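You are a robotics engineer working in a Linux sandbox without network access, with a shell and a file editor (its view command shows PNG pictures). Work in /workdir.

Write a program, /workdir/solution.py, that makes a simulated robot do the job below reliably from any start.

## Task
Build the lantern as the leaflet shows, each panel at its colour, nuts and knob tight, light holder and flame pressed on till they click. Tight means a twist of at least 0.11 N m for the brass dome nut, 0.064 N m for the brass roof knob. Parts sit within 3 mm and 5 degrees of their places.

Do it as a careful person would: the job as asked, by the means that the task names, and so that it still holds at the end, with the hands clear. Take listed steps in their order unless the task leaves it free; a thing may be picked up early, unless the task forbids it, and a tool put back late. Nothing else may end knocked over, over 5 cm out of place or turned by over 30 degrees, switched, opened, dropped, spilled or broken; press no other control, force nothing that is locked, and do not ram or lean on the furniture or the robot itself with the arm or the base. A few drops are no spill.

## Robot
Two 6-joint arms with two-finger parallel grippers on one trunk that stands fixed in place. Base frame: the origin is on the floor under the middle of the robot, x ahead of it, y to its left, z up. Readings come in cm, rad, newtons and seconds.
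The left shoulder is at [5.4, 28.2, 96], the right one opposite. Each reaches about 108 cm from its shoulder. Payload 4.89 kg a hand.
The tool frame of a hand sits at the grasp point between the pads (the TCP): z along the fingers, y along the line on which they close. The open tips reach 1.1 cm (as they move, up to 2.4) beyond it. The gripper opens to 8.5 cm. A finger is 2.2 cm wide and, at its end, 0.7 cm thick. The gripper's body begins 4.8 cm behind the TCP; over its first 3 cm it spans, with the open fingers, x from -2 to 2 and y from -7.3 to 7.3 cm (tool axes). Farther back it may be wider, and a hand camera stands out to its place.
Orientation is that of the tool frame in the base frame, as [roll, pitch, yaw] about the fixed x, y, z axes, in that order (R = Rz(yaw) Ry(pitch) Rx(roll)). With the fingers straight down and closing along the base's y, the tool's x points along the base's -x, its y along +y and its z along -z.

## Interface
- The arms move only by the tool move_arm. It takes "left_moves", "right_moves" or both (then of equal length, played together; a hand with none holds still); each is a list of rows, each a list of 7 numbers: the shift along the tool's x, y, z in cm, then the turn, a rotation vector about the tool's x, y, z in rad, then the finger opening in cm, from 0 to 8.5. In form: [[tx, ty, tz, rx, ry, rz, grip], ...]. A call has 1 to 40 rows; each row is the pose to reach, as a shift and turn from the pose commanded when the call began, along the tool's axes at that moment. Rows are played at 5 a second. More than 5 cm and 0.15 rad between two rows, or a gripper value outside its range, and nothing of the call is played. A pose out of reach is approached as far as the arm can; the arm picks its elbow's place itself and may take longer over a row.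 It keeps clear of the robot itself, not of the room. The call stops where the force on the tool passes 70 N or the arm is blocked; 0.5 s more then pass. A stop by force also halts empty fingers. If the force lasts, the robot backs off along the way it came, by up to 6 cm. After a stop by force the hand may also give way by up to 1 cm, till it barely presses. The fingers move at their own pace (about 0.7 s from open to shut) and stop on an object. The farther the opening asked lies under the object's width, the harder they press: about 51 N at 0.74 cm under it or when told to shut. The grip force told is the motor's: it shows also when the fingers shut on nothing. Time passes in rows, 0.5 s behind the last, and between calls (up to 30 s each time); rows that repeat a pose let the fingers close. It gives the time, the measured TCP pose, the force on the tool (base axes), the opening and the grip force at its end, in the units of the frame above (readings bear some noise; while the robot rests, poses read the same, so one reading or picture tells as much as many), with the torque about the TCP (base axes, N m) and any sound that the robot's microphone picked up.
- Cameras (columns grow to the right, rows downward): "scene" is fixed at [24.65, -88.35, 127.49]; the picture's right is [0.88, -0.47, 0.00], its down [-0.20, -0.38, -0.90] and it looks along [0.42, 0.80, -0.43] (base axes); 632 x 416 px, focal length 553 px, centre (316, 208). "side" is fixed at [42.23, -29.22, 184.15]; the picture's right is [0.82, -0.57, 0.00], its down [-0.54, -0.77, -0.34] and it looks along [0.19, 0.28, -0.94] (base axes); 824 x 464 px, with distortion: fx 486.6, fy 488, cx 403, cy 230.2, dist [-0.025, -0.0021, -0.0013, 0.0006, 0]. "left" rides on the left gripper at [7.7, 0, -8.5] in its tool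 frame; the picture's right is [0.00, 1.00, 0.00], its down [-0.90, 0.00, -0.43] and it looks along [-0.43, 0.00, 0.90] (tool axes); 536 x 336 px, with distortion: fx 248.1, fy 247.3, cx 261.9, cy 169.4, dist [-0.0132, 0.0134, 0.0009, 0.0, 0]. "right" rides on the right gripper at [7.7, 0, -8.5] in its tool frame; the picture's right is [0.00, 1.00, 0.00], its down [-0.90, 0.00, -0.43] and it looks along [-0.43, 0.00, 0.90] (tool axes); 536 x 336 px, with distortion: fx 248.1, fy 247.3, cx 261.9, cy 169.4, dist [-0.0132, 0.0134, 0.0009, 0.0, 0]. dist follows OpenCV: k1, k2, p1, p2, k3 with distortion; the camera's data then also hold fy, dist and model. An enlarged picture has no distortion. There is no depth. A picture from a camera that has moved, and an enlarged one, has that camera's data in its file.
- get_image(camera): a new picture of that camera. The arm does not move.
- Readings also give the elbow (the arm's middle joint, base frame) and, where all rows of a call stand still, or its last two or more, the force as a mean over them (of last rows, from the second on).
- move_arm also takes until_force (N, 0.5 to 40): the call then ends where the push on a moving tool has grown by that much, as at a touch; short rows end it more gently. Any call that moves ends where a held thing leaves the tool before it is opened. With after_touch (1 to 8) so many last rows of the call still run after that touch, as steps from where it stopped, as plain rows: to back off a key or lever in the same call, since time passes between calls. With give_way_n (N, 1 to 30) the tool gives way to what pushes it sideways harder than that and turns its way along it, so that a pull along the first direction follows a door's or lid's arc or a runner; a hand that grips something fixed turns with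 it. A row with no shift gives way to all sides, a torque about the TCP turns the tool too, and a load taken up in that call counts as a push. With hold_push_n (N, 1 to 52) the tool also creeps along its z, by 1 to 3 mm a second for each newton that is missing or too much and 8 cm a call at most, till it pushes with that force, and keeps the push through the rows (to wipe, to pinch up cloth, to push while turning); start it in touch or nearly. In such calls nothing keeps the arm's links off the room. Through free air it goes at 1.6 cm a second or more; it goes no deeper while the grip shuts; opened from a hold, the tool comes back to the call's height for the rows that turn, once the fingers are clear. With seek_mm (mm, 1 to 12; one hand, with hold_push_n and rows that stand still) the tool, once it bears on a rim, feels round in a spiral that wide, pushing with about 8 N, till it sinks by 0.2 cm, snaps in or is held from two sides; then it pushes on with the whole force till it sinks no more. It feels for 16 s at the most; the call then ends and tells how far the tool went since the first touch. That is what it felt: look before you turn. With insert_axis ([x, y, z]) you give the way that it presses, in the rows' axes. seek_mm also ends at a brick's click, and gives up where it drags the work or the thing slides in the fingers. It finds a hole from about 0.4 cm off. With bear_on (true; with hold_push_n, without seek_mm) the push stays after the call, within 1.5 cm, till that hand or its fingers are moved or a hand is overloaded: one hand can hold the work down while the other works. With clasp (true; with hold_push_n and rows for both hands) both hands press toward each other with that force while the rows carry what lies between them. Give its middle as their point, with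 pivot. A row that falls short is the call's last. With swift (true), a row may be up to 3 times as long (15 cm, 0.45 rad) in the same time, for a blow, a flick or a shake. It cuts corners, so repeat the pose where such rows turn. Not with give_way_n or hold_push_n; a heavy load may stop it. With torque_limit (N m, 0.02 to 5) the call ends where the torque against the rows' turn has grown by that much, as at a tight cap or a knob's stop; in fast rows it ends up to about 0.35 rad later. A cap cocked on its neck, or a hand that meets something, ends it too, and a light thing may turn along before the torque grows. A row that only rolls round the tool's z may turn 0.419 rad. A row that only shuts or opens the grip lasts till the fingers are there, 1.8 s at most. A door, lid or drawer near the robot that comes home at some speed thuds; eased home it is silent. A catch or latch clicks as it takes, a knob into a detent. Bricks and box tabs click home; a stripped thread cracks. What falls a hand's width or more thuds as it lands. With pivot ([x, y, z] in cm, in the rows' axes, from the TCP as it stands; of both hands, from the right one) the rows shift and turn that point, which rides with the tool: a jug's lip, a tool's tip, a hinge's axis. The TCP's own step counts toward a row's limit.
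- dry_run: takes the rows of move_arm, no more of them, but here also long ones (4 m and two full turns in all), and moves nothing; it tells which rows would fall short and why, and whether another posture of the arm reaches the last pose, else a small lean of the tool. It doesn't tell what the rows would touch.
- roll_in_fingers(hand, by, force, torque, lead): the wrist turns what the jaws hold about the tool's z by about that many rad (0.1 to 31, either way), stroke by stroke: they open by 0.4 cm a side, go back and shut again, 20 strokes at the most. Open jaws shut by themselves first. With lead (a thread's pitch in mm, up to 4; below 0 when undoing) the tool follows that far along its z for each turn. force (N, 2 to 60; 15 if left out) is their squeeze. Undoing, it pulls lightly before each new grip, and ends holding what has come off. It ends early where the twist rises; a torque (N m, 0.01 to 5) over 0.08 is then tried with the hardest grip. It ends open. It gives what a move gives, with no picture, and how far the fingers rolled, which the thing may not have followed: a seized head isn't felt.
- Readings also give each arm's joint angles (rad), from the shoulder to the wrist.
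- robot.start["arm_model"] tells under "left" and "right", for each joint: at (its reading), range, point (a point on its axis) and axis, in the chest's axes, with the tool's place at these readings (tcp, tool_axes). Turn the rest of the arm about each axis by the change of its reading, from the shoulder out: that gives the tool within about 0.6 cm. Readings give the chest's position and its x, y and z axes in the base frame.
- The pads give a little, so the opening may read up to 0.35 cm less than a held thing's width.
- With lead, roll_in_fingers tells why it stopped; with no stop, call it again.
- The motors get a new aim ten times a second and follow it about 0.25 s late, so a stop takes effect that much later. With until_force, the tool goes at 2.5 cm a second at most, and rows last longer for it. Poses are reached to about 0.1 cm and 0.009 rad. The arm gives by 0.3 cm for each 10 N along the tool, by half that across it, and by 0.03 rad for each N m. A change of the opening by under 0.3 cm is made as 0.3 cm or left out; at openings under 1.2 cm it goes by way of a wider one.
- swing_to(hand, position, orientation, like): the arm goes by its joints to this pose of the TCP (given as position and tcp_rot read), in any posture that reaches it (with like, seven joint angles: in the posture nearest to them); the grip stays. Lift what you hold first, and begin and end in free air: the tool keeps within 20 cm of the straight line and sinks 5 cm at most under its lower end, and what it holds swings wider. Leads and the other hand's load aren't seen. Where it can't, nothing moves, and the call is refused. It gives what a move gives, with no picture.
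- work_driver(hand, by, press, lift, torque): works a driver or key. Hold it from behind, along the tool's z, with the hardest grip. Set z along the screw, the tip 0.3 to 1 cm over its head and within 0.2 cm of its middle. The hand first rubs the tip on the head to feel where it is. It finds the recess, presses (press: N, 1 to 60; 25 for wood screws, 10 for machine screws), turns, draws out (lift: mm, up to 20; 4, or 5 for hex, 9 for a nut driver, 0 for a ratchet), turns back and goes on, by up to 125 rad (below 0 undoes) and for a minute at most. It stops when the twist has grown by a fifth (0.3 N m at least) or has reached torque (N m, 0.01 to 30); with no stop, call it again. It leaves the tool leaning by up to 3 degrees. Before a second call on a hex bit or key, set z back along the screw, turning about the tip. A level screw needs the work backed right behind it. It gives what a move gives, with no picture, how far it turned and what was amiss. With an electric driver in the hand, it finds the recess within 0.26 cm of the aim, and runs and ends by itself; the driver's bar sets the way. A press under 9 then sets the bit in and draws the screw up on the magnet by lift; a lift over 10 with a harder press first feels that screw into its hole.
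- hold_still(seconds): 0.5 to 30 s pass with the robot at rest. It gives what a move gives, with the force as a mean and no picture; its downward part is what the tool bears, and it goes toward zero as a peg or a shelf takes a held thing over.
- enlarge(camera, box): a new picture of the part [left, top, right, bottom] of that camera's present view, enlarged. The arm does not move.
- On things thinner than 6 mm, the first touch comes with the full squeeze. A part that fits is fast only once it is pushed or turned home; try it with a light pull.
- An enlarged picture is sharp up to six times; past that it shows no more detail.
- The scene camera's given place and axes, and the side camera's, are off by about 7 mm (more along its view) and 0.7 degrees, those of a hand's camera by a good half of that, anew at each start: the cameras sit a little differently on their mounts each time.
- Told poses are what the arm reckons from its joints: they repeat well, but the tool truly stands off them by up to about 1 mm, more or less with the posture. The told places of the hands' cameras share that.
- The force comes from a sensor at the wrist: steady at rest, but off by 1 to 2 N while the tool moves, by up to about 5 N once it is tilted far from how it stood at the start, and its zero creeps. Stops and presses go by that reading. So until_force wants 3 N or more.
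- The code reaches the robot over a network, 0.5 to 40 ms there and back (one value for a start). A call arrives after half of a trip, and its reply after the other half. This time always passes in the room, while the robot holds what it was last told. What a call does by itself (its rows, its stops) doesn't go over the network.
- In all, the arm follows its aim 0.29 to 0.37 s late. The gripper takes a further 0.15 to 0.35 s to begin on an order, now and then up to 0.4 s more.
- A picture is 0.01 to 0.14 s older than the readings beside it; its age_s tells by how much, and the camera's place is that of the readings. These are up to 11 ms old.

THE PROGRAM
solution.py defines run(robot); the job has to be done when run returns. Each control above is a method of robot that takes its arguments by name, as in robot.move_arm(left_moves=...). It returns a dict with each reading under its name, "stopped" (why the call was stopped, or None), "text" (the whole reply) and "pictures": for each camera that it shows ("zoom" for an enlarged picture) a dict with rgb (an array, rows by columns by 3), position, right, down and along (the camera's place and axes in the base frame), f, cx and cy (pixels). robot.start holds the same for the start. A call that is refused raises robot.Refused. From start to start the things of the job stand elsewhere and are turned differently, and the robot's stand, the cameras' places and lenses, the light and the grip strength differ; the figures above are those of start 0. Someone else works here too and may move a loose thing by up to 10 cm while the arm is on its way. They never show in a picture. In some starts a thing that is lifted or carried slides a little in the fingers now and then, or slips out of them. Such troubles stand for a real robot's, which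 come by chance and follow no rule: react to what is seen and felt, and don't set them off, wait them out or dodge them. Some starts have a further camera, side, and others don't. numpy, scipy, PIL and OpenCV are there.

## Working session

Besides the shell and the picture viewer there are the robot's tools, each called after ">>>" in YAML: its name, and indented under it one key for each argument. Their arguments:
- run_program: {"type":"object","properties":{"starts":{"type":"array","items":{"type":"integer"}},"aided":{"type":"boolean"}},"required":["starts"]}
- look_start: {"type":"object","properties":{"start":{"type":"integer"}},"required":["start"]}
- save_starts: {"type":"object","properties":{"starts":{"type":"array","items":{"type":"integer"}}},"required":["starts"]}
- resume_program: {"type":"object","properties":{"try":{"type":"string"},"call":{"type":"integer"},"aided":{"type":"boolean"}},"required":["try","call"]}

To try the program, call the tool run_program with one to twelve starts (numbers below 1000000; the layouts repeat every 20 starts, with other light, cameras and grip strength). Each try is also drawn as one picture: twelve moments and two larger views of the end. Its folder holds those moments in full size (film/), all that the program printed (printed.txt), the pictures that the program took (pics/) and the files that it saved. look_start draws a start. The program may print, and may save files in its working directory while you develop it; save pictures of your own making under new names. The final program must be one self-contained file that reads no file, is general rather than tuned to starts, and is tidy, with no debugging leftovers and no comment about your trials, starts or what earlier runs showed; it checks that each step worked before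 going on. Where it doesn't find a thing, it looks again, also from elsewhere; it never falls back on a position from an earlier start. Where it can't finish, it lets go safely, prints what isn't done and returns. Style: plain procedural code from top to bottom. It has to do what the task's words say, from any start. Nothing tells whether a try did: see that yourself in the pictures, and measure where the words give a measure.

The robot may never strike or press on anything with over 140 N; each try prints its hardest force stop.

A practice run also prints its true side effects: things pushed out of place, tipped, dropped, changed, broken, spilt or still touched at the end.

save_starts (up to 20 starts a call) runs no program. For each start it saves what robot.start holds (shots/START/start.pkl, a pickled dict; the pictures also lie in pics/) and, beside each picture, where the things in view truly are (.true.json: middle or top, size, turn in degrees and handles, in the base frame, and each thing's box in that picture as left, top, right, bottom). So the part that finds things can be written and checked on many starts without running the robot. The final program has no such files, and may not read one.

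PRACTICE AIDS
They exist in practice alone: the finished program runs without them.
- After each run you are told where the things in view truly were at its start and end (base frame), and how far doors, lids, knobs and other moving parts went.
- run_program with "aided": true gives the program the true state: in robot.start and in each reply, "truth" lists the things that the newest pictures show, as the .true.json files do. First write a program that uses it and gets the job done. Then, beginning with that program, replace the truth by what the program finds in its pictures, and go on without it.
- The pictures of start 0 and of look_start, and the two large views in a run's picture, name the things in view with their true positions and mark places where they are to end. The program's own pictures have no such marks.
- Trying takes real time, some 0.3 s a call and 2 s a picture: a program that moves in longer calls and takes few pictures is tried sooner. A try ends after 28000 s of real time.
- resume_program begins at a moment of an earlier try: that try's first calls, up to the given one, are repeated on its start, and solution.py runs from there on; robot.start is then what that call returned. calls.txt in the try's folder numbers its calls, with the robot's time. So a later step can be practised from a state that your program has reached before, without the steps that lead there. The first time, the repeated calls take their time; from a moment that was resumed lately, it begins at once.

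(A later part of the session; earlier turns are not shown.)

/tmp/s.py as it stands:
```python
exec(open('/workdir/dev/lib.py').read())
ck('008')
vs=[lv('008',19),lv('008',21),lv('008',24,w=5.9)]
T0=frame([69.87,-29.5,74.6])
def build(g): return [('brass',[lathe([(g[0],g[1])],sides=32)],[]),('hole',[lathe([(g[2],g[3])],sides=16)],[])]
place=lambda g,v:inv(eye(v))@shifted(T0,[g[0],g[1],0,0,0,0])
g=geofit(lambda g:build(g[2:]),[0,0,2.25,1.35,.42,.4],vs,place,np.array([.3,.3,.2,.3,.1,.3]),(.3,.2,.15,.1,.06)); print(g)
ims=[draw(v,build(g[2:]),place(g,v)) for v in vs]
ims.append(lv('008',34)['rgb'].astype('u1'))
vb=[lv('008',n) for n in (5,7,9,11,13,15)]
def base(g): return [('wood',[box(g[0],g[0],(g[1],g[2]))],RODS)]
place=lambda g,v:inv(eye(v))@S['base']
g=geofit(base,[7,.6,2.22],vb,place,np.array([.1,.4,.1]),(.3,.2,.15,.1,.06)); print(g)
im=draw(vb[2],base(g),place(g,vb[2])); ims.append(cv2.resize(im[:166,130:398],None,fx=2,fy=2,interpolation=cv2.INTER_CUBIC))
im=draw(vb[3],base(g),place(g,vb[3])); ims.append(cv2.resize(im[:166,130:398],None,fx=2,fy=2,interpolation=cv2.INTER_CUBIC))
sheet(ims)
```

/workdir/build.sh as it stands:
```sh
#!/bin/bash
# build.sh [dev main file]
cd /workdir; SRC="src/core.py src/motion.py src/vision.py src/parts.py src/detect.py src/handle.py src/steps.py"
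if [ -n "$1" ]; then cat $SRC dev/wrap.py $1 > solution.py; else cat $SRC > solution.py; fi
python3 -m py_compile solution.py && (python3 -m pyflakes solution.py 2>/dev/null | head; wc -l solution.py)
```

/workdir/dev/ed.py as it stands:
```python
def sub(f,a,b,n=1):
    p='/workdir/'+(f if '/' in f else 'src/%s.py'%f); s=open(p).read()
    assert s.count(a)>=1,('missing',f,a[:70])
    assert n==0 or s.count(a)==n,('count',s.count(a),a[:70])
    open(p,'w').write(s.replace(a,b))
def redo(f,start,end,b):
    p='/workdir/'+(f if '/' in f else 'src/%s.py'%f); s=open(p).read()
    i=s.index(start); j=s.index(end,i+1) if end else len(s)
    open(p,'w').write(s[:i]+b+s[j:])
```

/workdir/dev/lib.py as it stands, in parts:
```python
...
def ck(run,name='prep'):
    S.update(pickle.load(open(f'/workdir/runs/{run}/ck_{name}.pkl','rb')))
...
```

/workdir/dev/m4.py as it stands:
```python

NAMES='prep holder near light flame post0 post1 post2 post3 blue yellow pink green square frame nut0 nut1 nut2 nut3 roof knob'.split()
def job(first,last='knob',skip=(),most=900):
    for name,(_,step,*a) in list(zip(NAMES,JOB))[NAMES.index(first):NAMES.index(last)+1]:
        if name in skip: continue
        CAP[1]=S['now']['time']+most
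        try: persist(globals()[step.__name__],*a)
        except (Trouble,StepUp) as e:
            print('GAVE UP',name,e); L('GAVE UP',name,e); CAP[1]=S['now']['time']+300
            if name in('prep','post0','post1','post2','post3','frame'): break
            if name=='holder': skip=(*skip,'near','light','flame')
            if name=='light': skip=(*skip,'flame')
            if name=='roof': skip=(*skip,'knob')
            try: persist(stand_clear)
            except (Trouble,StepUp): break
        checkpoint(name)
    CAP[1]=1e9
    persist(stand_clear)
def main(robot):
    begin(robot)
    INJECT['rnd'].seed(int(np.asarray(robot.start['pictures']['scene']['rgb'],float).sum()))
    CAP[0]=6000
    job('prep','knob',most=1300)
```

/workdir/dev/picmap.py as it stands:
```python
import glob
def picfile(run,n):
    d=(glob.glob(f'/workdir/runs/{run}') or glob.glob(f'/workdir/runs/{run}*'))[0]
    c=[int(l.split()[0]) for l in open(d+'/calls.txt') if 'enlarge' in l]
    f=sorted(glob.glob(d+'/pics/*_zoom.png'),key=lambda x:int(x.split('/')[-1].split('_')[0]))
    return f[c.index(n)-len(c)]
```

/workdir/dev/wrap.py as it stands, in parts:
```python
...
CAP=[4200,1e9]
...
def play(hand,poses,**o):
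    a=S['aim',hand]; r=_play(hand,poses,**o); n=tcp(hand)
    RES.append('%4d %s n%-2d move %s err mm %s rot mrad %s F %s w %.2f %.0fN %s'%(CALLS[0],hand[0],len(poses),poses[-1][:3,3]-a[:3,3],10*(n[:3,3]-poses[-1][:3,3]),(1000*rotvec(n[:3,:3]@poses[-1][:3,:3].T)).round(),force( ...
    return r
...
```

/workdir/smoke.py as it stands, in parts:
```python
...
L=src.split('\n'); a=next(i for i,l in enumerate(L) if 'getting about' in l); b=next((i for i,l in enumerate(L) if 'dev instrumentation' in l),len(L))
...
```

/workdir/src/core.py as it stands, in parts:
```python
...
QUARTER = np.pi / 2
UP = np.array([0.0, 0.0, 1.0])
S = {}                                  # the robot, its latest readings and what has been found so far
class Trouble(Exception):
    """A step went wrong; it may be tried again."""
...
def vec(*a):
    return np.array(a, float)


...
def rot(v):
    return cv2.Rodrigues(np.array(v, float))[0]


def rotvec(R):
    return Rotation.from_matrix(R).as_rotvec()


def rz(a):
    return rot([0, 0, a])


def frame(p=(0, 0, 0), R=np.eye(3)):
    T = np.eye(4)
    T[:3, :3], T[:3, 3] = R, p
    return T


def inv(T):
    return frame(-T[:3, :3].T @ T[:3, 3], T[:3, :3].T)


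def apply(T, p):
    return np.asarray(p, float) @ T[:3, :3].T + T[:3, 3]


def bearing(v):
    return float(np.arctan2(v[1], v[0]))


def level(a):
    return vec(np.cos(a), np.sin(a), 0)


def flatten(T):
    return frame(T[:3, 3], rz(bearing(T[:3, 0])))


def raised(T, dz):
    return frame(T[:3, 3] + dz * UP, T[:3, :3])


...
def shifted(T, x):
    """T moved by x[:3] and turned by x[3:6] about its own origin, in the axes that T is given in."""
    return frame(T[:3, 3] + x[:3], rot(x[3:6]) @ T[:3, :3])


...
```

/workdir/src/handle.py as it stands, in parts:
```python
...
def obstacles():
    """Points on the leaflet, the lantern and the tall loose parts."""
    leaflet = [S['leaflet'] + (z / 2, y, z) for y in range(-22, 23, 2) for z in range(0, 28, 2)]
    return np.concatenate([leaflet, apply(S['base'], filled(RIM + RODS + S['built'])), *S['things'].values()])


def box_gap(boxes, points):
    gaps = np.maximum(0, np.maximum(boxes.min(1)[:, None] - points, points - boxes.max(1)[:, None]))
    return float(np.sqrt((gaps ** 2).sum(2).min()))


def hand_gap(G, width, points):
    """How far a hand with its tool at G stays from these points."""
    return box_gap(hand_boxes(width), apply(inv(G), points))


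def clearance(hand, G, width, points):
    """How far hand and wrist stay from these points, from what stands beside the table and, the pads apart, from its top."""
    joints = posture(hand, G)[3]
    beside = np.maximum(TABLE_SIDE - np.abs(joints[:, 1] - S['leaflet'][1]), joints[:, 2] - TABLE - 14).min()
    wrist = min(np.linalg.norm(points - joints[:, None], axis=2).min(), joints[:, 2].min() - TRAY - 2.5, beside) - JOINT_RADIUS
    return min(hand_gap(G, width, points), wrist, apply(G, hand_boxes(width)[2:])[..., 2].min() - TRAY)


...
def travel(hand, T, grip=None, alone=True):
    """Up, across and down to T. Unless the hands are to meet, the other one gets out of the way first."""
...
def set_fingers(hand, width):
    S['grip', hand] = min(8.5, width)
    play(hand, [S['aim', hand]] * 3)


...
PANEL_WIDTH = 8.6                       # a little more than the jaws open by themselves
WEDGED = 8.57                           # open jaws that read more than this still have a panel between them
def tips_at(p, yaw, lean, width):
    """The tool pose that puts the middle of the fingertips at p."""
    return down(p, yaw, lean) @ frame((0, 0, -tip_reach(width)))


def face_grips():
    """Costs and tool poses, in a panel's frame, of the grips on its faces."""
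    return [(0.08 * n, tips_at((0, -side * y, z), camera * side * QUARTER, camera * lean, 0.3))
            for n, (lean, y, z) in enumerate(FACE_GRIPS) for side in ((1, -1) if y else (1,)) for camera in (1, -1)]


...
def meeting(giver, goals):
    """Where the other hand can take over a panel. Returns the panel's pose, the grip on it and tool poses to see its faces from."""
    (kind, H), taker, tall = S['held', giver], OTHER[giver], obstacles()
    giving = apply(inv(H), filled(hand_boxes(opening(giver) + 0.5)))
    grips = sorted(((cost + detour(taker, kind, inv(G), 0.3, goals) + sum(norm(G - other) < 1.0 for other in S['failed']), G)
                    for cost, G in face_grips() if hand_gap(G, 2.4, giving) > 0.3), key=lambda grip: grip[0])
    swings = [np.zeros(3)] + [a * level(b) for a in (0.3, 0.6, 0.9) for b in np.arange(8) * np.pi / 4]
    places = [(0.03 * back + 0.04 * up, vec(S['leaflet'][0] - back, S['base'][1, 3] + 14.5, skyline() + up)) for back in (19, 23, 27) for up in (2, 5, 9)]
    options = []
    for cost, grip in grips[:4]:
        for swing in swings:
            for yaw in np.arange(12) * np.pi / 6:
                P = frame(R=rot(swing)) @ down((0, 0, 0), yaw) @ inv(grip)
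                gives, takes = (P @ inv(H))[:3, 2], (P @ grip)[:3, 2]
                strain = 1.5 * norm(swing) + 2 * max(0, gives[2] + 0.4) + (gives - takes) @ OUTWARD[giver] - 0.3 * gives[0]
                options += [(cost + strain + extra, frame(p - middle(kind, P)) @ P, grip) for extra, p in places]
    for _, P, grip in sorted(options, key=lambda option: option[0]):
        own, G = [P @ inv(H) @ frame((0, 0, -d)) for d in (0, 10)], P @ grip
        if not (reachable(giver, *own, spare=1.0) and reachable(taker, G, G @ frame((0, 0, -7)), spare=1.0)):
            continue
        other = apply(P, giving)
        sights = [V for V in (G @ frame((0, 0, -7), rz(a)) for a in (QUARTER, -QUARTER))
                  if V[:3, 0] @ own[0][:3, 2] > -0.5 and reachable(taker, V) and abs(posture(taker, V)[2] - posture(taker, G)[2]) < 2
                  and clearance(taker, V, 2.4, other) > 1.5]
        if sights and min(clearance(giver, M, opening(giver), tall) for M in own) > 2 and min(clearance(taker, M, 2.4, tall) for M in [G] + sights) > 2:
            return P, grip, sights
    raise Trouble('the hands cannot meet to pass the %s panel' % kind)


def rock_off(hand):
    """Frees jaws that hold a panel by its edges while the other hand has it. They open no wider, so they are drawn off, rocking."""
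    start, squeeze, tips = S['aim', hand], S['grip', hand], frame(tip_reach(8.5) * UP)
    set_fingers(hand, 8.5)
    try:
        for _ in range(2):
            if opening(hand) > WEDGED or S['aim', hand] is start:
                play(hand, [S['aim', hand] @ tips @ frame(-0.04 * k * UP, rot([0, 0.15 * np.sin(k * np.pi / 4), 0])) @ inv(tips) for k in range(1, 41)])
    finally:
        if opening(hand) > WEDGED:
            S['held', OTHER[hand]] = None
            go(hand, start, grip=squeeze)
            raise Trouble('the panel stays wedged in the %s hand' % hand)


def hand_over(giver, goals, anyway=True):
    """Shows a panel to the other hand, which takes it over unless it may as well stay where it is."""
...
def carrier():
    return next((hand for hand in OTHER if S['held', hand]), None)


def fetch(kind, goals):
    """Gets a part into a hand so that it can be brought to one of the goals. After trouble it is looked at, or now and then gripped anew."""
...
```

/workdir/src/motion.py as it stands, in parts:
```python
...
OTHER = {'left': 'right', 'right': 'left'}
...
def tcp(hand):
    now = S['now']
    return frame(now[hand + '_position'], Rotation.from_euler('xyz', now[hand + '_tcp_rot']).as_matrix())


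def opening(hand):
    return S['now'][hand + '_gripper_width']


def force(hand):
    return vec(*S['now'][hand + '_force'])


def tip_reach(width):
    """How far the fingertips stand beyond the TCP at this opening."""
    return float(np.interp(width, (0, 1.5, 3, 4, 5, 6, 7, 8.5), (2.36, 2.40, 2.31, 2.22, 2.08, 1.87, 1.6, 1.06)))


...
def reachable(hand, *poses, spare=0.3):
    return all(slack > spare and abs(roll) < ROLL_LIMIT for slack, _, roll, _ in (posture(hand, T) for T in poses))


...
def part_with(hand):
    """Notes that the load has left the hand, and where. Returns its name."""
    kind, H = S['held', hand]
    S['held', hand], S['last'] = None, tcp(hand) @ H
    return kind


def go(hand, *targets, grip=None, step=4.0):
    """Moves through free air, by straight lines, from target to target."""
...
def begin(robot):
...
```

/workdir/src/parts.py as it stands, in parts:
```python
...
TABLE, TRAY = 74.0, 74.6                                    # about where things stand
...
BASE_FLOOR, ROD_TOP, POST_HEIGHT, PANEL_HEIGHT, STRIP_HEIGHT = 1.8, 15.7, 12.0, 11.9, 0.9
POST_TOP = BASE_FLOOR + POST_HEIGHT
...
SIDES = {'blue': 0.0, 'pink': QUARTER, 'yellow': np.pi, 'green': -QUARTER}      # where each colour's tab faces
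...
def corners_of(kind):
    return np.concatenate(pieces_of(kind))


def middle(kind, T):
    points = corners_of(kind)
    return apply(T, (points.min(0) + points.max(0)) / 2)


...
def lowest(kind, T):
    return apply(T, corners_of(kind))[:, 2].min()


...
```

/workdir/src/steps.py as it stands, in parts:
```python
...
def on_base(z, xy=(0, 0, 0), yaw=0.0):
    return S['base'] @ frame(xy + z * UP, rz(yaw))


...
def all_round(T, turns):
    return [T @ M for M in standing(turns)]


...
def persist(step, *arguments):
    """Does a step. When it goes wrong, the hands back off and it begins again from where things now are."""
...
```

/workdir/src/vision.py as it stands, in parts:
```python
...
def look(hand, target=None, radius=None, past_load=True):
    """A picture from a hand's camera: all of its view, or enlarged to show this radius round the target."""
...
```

```bash
cd /workdir && cat > /tmp/e1.py <<'EOF'
exec(open('/workdir/dev/ed.py').read())
sub('handle',"""            if opening(hand) > WEDGED or S['aim', hand] is start:
                play(hand, [S['aim', hand] @ tips @ frame(-0.04 * k * UP, rot([0, 0.15 * np.sin(k * np.pi / 4), 0])) @ inv(tips) for k in range(1, 41)])
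""","""            play(hand, [S['aim', hand] @ tips @ frame(-0.04 * k * UP, rot([0, 0.15 * np.sin(k * np.pi / 4), 0])) @ inv(tips) for k in range(1, 41)])
            if opening(hand) < WEDGED:
                break
""")
EOF
python3 /tmp/e1.py
sed -n '1,/^def main/p' dev/m4.py | head -n -1 > dev/x6.py
cat >> dev/x6.py <<'EOF'
PAR={'push':28,'lean':0.0,'extra':0.2}; RND=random.Random(0)
def edge_grips(kind, T):
    floor, grips = TABLE if lowest(kind, T) < TABLE + 3 else lowest(kind, T), []
    for side, along in ((side, along) for side in (1, -1) for along in (0, -3, 3)):
        near, far = (apply(T, (0, side * y, PANEL_HEIGHT / 2 + along)) for y in (PANEL_WIDTH / 2, -PANEL_WIDTH / 2))
        across, tilt = level(bearing(far - near)), np.arcsin(np.clip((far[2] + 0.65 - floor) / 8.5, 0.08, 0.6))
        R = rot(tilt * np.cross(across, UP))
        centre = vec(*near[:2], floor) - 0.5 * across + R @ (4.25 * across)
        for lean in {PAR['lean'],-PAR['lean']}:
            grips += [(2 * tilt + 0.3 * abs(near[2] - floor) + 0.25 * abs(along), frame(centre, R) @ tips_at(1.1*abs(np.sin(lean))*UP+0.55*np.sign(lean)*level(bearing(across)+a), bearing(across) + a, lean, 8.5))
                  for a in (QUARTER, -QUARTER)]
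    return grips
def rubbing(T, G):
    side = np.sign(G[2, 1]); push=PAR['push']
    across, tilt = level(bearing(side * G[:3, 1])), np.arcsin(abs(G[2, 1]))
    tip = frame(apply(G, (0, -4.25 * side, tip_reach(8.5))))
    along = apply(inv(T), tip[:3, 3])[2]
    near, far = sorted((apply(T, (0, y, along)) - tip[:3, 3] for y in (PANEL_WIDTH / 2, -PANEL_WIDTH / 2)), key=across.dot)
    corner=1.1*abs(G[2,0])
    way, turn = 0.62 + max(0.0, near[2]+corner) * np.tan(tilt), 0.02 + tilt - np.arcsin(np.clip(far[2]+corner - 0.3, 0, 5) / 8.5)
    run=0.013*push+(PAR['extra'] if abs(along-PANEL_HEIGHT/2)<1.5 else 0.1); PAR['along']=along-PANEL_HEIGHT/2; PAR['near']=near[2]+corner; PAR['far']=far[2]+corner
    k=np.arange(40)
    return [shifted(tip, np.r_[(way + d) * across, a * np.cross(UP, across)]) @ inv(tip) @ G
            for d,a in zip(np.interp(k,(7,17,39),(0,run,run+0.25)),np.interp(k,(0,5,18,39),(0,-0.0014*push,-0.0014*push,turn)))]
def straddle(hand, kind, T):
    G0=S['aim',hand]; poses = rubbing(T, G0); sd=np.sign(G0[2,1])
    def tips(): G=tcp(hand); return ' '.join('%.2f'%(apply(G,(0,s*4.3,tip_reach(8.5)))[2]-1.1*abs(G[2,0])) for s in (-sd,sd))
    txt='TRIAL push %d lean %.2f extra %.1f along %.0f near %.1f far %.1f %s at %s z0 %s'%(PAR['push'],PAR['lean'],PAR['extra'],PAR['along'],PAR['near'],PAR['far'],hand[0],middle(kind,T).round(0),tips())
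    go(hand, poses[0], step=0.2); f0=force(hand)[2]
    r=play(hand, poses[:20], hold_push_n=PAR['push'] + f0); txt+=' | w %.2f %s F%s'%(opening(hand),tips(),force(hand).round(0))+(' STOP' if r['stopped'] else '')
    if not r['stopped']:
        S['aim',hand]=poses[19]
        r=play(hand, poses[20:], hold_push_n=PAR['push'] + f0); txt+=' | w %.2f %s F%s'%(opening(hand),tips(),force(hand).round(0))+(' STOP' if r['stopped'] else '')
    play(hand,[S['aim',hand]]*6,hold_push_n=max(1,6+f0)); txt+=' | w %.2f %s F%s'%(opening(hand),tips(),force(hand).round(0))
    S['aim',hand]=tcp(hand)
    look(hand,apply(tcp(hand),(0,0,1)),6); PAR['txt']=txt
    G = tcp(hand)
    across = level(bearing(G[:3, 1]))
    return frame(((apply(G, tip_reach(8.5) * UP) - middle(kind, T)) @ across) * across) @ T, G
_take=take
def take(kind,*a):
    PAR.update(push=RND.choice((18,28,38)),lean=RND.choice((0.0,0.25)),extra=RND.choice((0.2,0.9)),txt=None)
    try: _take(kind,*a)
    except Trouble as e:
        if PAR['txt']: L(PAR['txt'],'=> FAIL',e)
        raise
    if PAR['txt']: L(PAR['txt'],'=> OK w %.2f'%opening(carrier())); PAR['edge']=True
_rock=rock_off
def rock_off(hand):
    L('rock_off w %.2f'%opening(hand),force(hand))
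    try: _rock(hand)
    finally: L('ROCKED w %.2f'%opening(hand),force(hand),force(OTHER[hand]),'taker w %.2f'%opening(OTHER[hand]))
def drop(colour):
    hand=carrier(); H=S['held',hand][1]; tall=obstacles()
    for _ in range(300):
        p=S['leaflet']+(RND.uniform(-24,-7),RND.uniform(11,36),0); p[2]=TRAY+5.3
        P=frame(p,(S['aim',hand]@H)[:3,:3]); P=frame(p,rz(RND.uniform(-1.2,1.2))@flatten(P)[:3,:3]@rot([0,RND.choice((-.12,.12)),0]))
        G=P@inv(H)
        if reachable(hand,G,raised(G,8),spare=1.) and clearance(hand,G,3,tall)>2 and box_gap(corners_of(colour)[None],apply(inv(P),tall))>2: break
    else: raise Trouble('no drop place')
    travel(hand,G); part_with(hand); set_fingers(hand,2.0); L('DROPPED',colour,p)
def trial(colour,goals,D):
    if not D:
        fetch(colour,goals); drop(colour); D.append(1); PAR['edge']=False; raise Trouble('dropped')
    fetch(colour,goals)
    if PAR['edge'] and RND.random()<.6:
        PAR['edge']=False; h=carrier(); H=S['held',h][1]; hand_over(h,goals,False)
        if carrier()==h: N=S['held',h][1]; L('SHIFT foot',N[:3,3]-H[:3,3],'rot',rotvec((N@inv(H))[:3,:3]))
    L('RECOVERED',colour,'attempt',S['attempt'])
def main(robot):
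    begin(robot); RND.seed(int(np.asarray(robot.start['pictures']['scene']['rgb'],float).sum()))
    CAP[0]=2300
    job('prep','post3',skip=('light','flame'),most=350)
    for colour in ('blue','yellow','pink','green'):
        a=SIDES[colour]; goals=all_round(on_base(POST_TOP+.4,5*level(a),a),2)
        for n in range(6):
            CAP[1]=S['now']['time']+480
            try: persist(trial,colour,goals,[])
            except (Trouble,StepUp) as e:
                L('GAVE UP',colour,e); CAP[1]=S['now']['time']+200
                try: persist(stand_clear)
                except (Trouble,StepUp): return
                break
        else:
            CAP[1]=S['now']['time']+300
            try: persist(put_panel,colour)
            except (Trouble,StepUp): pass
EOF
./build.sh dev/x6.py && timeout 500 python3 -u smoke.py 0.01 4 | grep -v "not run" | tail -20; cat smoke.py | head -70
```

```text
2198 solution.py
"""runs solution.py on a mock robot to catch plain programming errors; smoke.py [trouble rate] [seeds]"""
import sys,os,pickle,random,inspect,numpy as np,io,contextlib
from scipy.spatial.transform import Rotation
rate=float(sys.argv[1]) if len(sys.argv)>1 else 0; seeds=int(sys.argv[2]) if len(sys.argv)>2 else 1
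src=open('/workdir/solution.py').read(); os.makedirs('/tmp/smoke',exist_ok=True); os.chdir('/tmp/smoke')
hit=set()
def tracer(fr,ev,arg):
    if fr.f_code.co_filename!='solution.py' or fr.f_code.co_name in FAST: return None
    def loc(fr,ev,arg):
        hit.add(fr.f_lineno); return loc
    return loc
FAST={'vec','norm','unit','wrap','rot','rotvec','rz','frame','inv','apply','bearing','level','posture','<genexpr>','<lambda>','reachable','hand_gap','hand_boxes','filled','box','lowest','clearance','<listcomp>','down','middle','corners_of','pieces_of','tips_at','tip_reach','sample','raised','shifted'}
def callers(): 
    f=sys._getframe(); out=[]
    while f: out.append(f); f=f.f_back
    return out
for seed in range(seeds):
    rnd=random.Random(seed); G={}; exec(compile(src,'solution.py','exec'),G); S=G['S']
    frame,apply,rz,vec=G['frame'],G['apply'],G['rz'],G['vec']
    start=pickle.load(open('/workdir/shots/0/start.pkl','rb')); B=vec(74+8*(seed%2),-12,74)
    start['truth']=[dict(name='lantern base',centre=[*B[:2],81.9],yaw=-90,tilt=0,foot_top_z=[74,89.7])]
    class Fake:
        class Refused(Exception): pass
        def __init__(s):
            s.start=start; s.T={h:frame(start[h+'_position'],Rotation.from_euler('xyz',start[h+'_tcp_rot']).as_matrix()) for h in('left','right')}
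            s.w={'left':8.5,'right':8.5}; s.hold={'left':0,'right':0}; s.t=0
        def rep(s,stopped=None,text=''):
            s.t+=1; r={'time':s.t,'stopped':stopped,'text':text,'pictures':{}}
            for h,T in s.T.items():
                r.update({h+'_position':list(T[:3,3]),h+'_tcp_rot':list(Rotation.from_matrix(T[:3,:3]).as_euler('xyz')),h+'_gripper_width':s.w[h],h+'_force':[0,0,0],h+'_gripper_force':50*bool(s.hold[h]),h+'_wrist_torque':[0,0,0]})
            return r
        def move_arm(s,**k):
            stop=None; fs=callers(); names=[f.f_code.co_name for f in fs]
            for h in('left','right'):
                rows=k.get(h+'_moves')
                if not rows: continue
                assert 1<=len(rows)<=40 and all(type(x) is float for r in rows for x in r),rows
                prev=np.zeros(7)
                for r in np.array(rows):
                    assert np.linalg.norm(r[:3]-prev[:3])<=5 and (Rotation.from_rotvec(r[3:6]).inv()*Rotation.from_rotvec(prev[3:6])).magnitude()<=.1501 and 0<=r[6]<=8.5,(r,prev); prev=r
                r=np.array(rows[-1])
                if 'until_force' in k and 'lower' in names:
                    up=fs[names.index('lower')+1]; n=up.f_code.co_name
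                    if n in('set_down','press') or n=='seat' and 'twist' in up.f_locals or rnd.random()<rate*3:
                        d=2.5 if n=='set_down' else .6; stop='touch'; r[:3]*=max(0,1-d/max(np.linalg.norm(r[:3]),d))
                s.T[h]=s.T[h]@frame(r[:3],G['rot'](r[3:6]))
                if 'close_on' in names and fs[names.index('close_on')].f_locals['hand']==h: s.hold[h]=fs[names.index('close_on')].f_locals['width']
                if r[6]>min(8.4,s.hold[h]+.1): s.hold[h]=0
                if s.hold[h] and S['held',h] and rnd.random()<rate: s.hold[h]=0; stop='the held thing left the tool'
                s.w[h]=max(r[6],s.hold[h])
            return s.rep(stop,'heard: snap' if k.get('hold_push_n',0)>20 else '')
        def roll_in_fingers(s,**k):
            s.hold['right']=0; s.w['right']=2.6
            return s.rep(None if rnd.random()<.4 else 'the twist at the wrist rose to the torque asked for')
        def hold_still(s,**k): return s.rep()
        def enlarge(s,camera,box):
            assert 0<=box[0]<box[2]<=536 and 0<=box[1]<box[3]<=336,box
            r=s.rep(); E=s.T[camera]@S['mount',camera]
            r['pictures']['zoom']=dict(rgb=np.full((84,134,3),120,'u1'),position=E[:3,3],right=E[:3,0],down=E[:3,1],along=E[:3,2],f=62,cx=67,cy=42); return r
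    def fit(model,place,spread,views,reaches=None,x=None):
        for v in views:
            T=place(np.zeros(len(spread)),v); G['outline'](v,model[0][1],model[0][2],T)
        return np.zeros(len(spread)),(.9 if rnd.random()>rate else .1)
    AT={'base':(0,0),'holder':(-6,-16),'light':(-5,-25),'flame':(0,-32),'post':(-10,25),'frame':(7,-21),'roof':(7,-36),'nut':(-11,-21),'knob':(-6,-40),'green':(-12,41),'pink':(-5,41),'yellow':(2,41),'blue':(8,41)}
    def detect(view,kind,rests,centre,radius):
        if centre[2]>75: return []
        p=B+(*AT[kind],0 if kind=='base' else .6)
        if kind=='post' and rnd.random()<.4: p=p+(0,12,0)
        if S['last'] is not None and radius==13: p=vec(*centre[:2],74.3)
        if S['attempt'] and radius==13 and max(abs((p-B)[:2]))<14: p=B+(-10,rnd.choice((15,-17)),0)
```

```bash
cd /workdir && ./build.sh dev/x6.py && sed -n 70,120p smoke.py; (time timeout 400 python3 -u smoke.py 0.01 2) 2>&1 | cut -c1-200 | tail -20; grep -c . /tmp/smoke/log.txt; grep -E "TRIAL|RECOVERED|GAVE|ROCKED|Traceback|SHIFT" /tmp/smoke/log.txt | head -12 | cut -c1-260
```

```text
2198 solution.py
        if S['attempt'] and radius==13 and max(abs((p-B)[:2]))<14: p=B+(-10,rnd.choice((15,-17)),0)
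        T=rests[12 if kind in G['SIDES'] else 0]
        if kind in('flame','knob') and S['last'] is None: T=G['LYING'][kind][rnd.randrange(16)]
        elif S['attempt'] and 'take_stock' not in [f.f_code.co_name for f in callers()]: T=rnd.choice(G['FALLEN'].get(kind,rests)[:20])
        if S['last'] is not None and radius==13 and G['lowest'](kind,S['last'])<75: T=frame(R=S['last'][:3,:3]); T=G['raised'](T,-G['lowest'](kind,T))
        want[0]=frame(p-G['middle'](kind,T)*(1,1,0))@T
        return [(.8,want[0])] if rnd.random()>rate else []
    want=[None]
    def match(views,kind,rests,p,half):
        f=next((f for f in callers() if f.f_code.co_name=='examine'),None)
        return [(.8,f.f_locals['guess'])] if f else [(.8,want[0])]
    def agreement(kind,T,views):
        fs=callers(); want=next(f for f in fs if f.f_code.co_name=='examine').f_locals['kind']
        return .7*(kind==want)+rnd.random()*.1
    for n,f in dict(fit=fit,detect=detect,match=match,agreement=agreement).items():
        G[{'fit':'_fit','detect':'_detect','agreement':'_agree'}.get(n,n) if '_fit' in G else n]=f
    if '_fit' in G: G['cv2'].imwrite=lambda *a:0
    sys.settrace(tracer)
    try: G['run'](Fake())
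    finally: sys.settrace(None)
    if '_fit' in G and 'Traceback' in open('log.txt').read(): print(open('log.txt').read()[-900:])
L=src.split('\n'); a=next(i for i,l in enumerate(L) if 'getting about' in l); b=next((i for i,l in enumerate(L) if 'dev instrumentation' in l),len(L))
import dis,types
lines=set()
def walk(c):
    if c.co_name not in FAST and c.co_name!='<module>': lines.update(l for _,_,l in c.co_lines() if l and l!=c.co_firstlineno)
    if c.co_name not in FAST:
        for k in c.co_consts:
            if isinstance(k,types.CodeType): walk(k)
walk(compile(src,'solution.py','exec'))
for i in sorted(lines-hit):
    if a<i<=b and 'raise Trouble' not in L[i-1]: print('not run',i,L[i-1].strip()[:90])

real	6m40.016s
user	6m30.263s
sys	0m0.200s
804
```

```bash
cd /workdir && sed -i "s/^    sys.settrace(tracer)/    if os.environ.get('TRACE'): sys.settrace(tracer)/; s/^for i in sorted(lines-hit):/for i in sorted(lines-hit) if hit else ():/" smoke.py && rm -f /tmp/smoke/log.txt; sed -i 's/CAP\[0\]=2300/CAP[0]=800/' solution.py; (time timeout 500 python3 -u smoke.py 0.005 1) 2>&1 | cut -c1-200 | tail; grep -E "TRIAL|RECOVERED|GAVE|ROCKED|Traceback|SHIFT" /tmp/smoke/log.txt | head -12 | cut -c1-260
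```

```text
TIME UP
calls 801 cpu 338 real 343

real	5m43.387s
user	5m37.678s
sys	0m0.127s
 297  297.0 TRIAL push 18 lean 0.25 extra 0.9 along -1 near 0.8 far 0.8 l at [82.  7. 74.] z0 73.66 74.77 | w 8.50 73.66 74.94 F[0. 0. 0.] | w 8.50 73.66 73.98 F[0. 0. 0.] | w 8.50 73.66 73.98 F[0. 0. 0.] => OK w 8.60
 312  312.0 ROCKED w 8.50 [0. 0. 0.] [0. 0. 0.] taker w 0.30
 315  315.0 RECOVERED blue attempt 1
 371  371.0 GAVE UP blue the hands cannot meet to pass the blue panel
 431  431.0 TRIAL push 38 lean 0.00 extra 0.2 along -0 near 0.8 far 0.8 l at [67. 16. 74.] z0 73.65 74.76 | w 8.50 73.65 75.15 F[0. 0. 0.] | w 8.50 73.65 73.98 F[0. 0. 0.] | w 8.50 73.65 73.98 F[0. 0. 0.] => OK w 8.60
 446  446.0 ROCKED w 8.50 [0. 0. 0.] [0. 0. 0.] taker w 0.30
 449  449.0 RECOVERED yellow attempt 1
 505  505.0 GAVE UP yellow the hands cannot meet to pass the yellow panel
 562  562.0 TRIAL push 28 lean 0.25 extra 0.9 along 1 near 0.8 far 0.8 l at [71. 12. 74.] z0 73.66 74.77 | w 8.50 73.66 75.05 F[0. 0. 0.] | w 8.50 73.66 73.98 F[0. 0. 0.] | w 8.50 73.66 73.98 F[0. 0. 0.] => OK w 8.60
 577  577.0 ROCKED w 8.50 [0. 0. 0.] [0. 0. 0.] taker w 0.30
 591  591.0 SHIFT foot [  0.   -0.  -12.8] rot [-0.   -3.14  0.  ]
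 591  591.0 RECOVERED pink attempt 1
```

```bash
cd /workdir && awk '$1>=315 && $1<=345' /tmp/smoke/log.txt | grep -v "meas\|move " | cut -c1-200 | head -40
```

```text
 315  315.0 RECOVERED blue attempt 1
 315  315.0 hand_over right True
 315  315.0   meeting [70.19  3.7  95.58] takes [-0.  0. -1.] gives [ 0.43  0.75 -0.5 ] tips [-0.    2.01  5.5 ] views 1
 324  323.0   strip hand_over FLIPPED up -0.50
 326  326.0 hand_over right True
 326  326.0 !! hand_over the hands cannot meet to pass the blue panel
 326  326.0 back_off
 329  329.0 hand_over right False
 329  329.0 !! hand_over the hands cannot meet to pass the blue panel
 329  329.0 back_off
 332  332.0 hand_over right False
 332  332.0 !! hand_over the hands cannot meet to pass the blue panel
 332  332.0 back_off
 335  335.0 hand_over right True
 335  335.0 !! hand_over the hands cannot meet to pass the blue panel
 335  335.0 back_off
 338  338.0 hand_over right False
 338  338.0 !! hand_over the hands cannot meet to pass the blue panel
 338  338.0 back_off
 341  341.0 hand_over right False
 341  341.0 !! hand_over the hands cannot meet to pass the blue panel
 341  341.0 back_off
 344  344.0 hand_over right True
 344  344.0 !! hand_over the hands cannot meet to pass the blue panel
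 344  344.0 back_off
```

```bash
cd /workdir && cat > /tmp/e1.py <<'EOF'
exec(open('/workdir/dev/ed.py').read())
sub('handle',"for cost, G in face_grips() if hand_gap(G, 2.4, giving) > 0.3), key=","for cost, G in face_grips() if (H @ G)[2, 2] > -0.6 and hand_gap(G, 2.4, giving) > 0.3), key=")
EOF
python3 /tmp/e1.py; cat > /tmp/t9.py <<'EOF'
import os,time
os.environ['PARTS']='core motion vision parts detect handle steps'
exec(open('/workdir/dev/lib.py').read())
ck('025_start65','post3'); print(S['base'][:3,3])
S['now']={'left_gripper_width':.3,'right_gripper_width':.3}
goals=all_round(on_base(POST_TOP+.4,5*level(0),0),2)
for giver in ('right','left'):
  for n,(c,G) in enumerate(face_grips()):
    if c<0.08*8-.01 or n%2!=n//2%2: continue
    S['held',giver]='blue',inv(G); t=time.time()
    try: P,grip,s=meeting(giver,goals); r='tips %s lean %.2f'%(apply(grip,(0,0,2.36)).round(1),np.arccos(-grip[2,2]))
    except Trouble as e: r='NONE'
    print(giver,n,'lean %.2f'%np.arccos(-G[2,2]),'->',r,'%.1fs'%(time.time()-t),flush=True)
EOF
timeout 500 python3 /tmp/t9.py
```

```text
[ 75.226 -20.891  74.031]
right 28 lean 1.57 -> tips [0.  2.3 8.1] lean 0.60 0.3s
right 31 lean 1.57 -> tips [ 0.  -2.3  8.1] lean 0.60 0.3s
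right 32 lean 2.10 -> tips [0.  2.3 8.1] lean 0.60 0.3s
right 35 lean 2.10 -> tips [ 0.  -2.3  8.1] lean 0.60 0.3s
right 36 lean 2.60 -> tips [0.  2.3 8.1] lean 0.60 0.3s
right 39 lean 2.60 -> tips [ 0.  -2.3  8.1] lean 0.60 0.2s
right 40 lean 3.14 -> tips [-0.  -2.   5.5] lean 1.20 0.3s
right 43 lean 3.14 -> tips [-0.  -2.   5.5] lean 1.20 0.3s
right 44 lean 0.60 -> tips [-0.   2.   5.5] lean 1.05 0.3s
right 47 lean 0.60 -> tips [-0.  -2.   5.5] lean 1.05 0.3s
left 28 lean 1.57 -> tips [0.  1.2 8. ] lean 0.30 0.2s
left 31 lean 1.57 -> tips [ 0.  -1.2  8. ] lean 0.30 0.2s
left 32 lean 2.10 -> tips [0.  1.2 8. ] lean 0.30 0.2s
left 35 lean 2.10 -> tips [ 0.  -1.2  8. ] lean 0.30 0.3s
left 36 lean 2.60 -> tips [0.  2.3 8.1] lean 0.60 0.2s
left 39 lean 2.60 -> tips [ 0.  -2.3  8.1] lean 0.60 0.3s
left 40 lean 3.14 -> tips [-0.  -2.   5.5] lean 1.05 0.3s
left 43 lean 3.14 -> tips [-0.  -2.   5.5] lean 1.05 0.3s
left 44 lean 0.60 -> tips [-0.   2.   5.5] lean 1.05 0.3s
left 47 lean 0.60 -> tips [-0.  -2.   5.5] lean 1.05 0.3s
```

```bash
cd /workdir && ./build.sh dev/x6.py && grep -n "CAP\[0\]=" solution.py
```

```text
2198 solution.py
2183:    CAP[0]=2300
```

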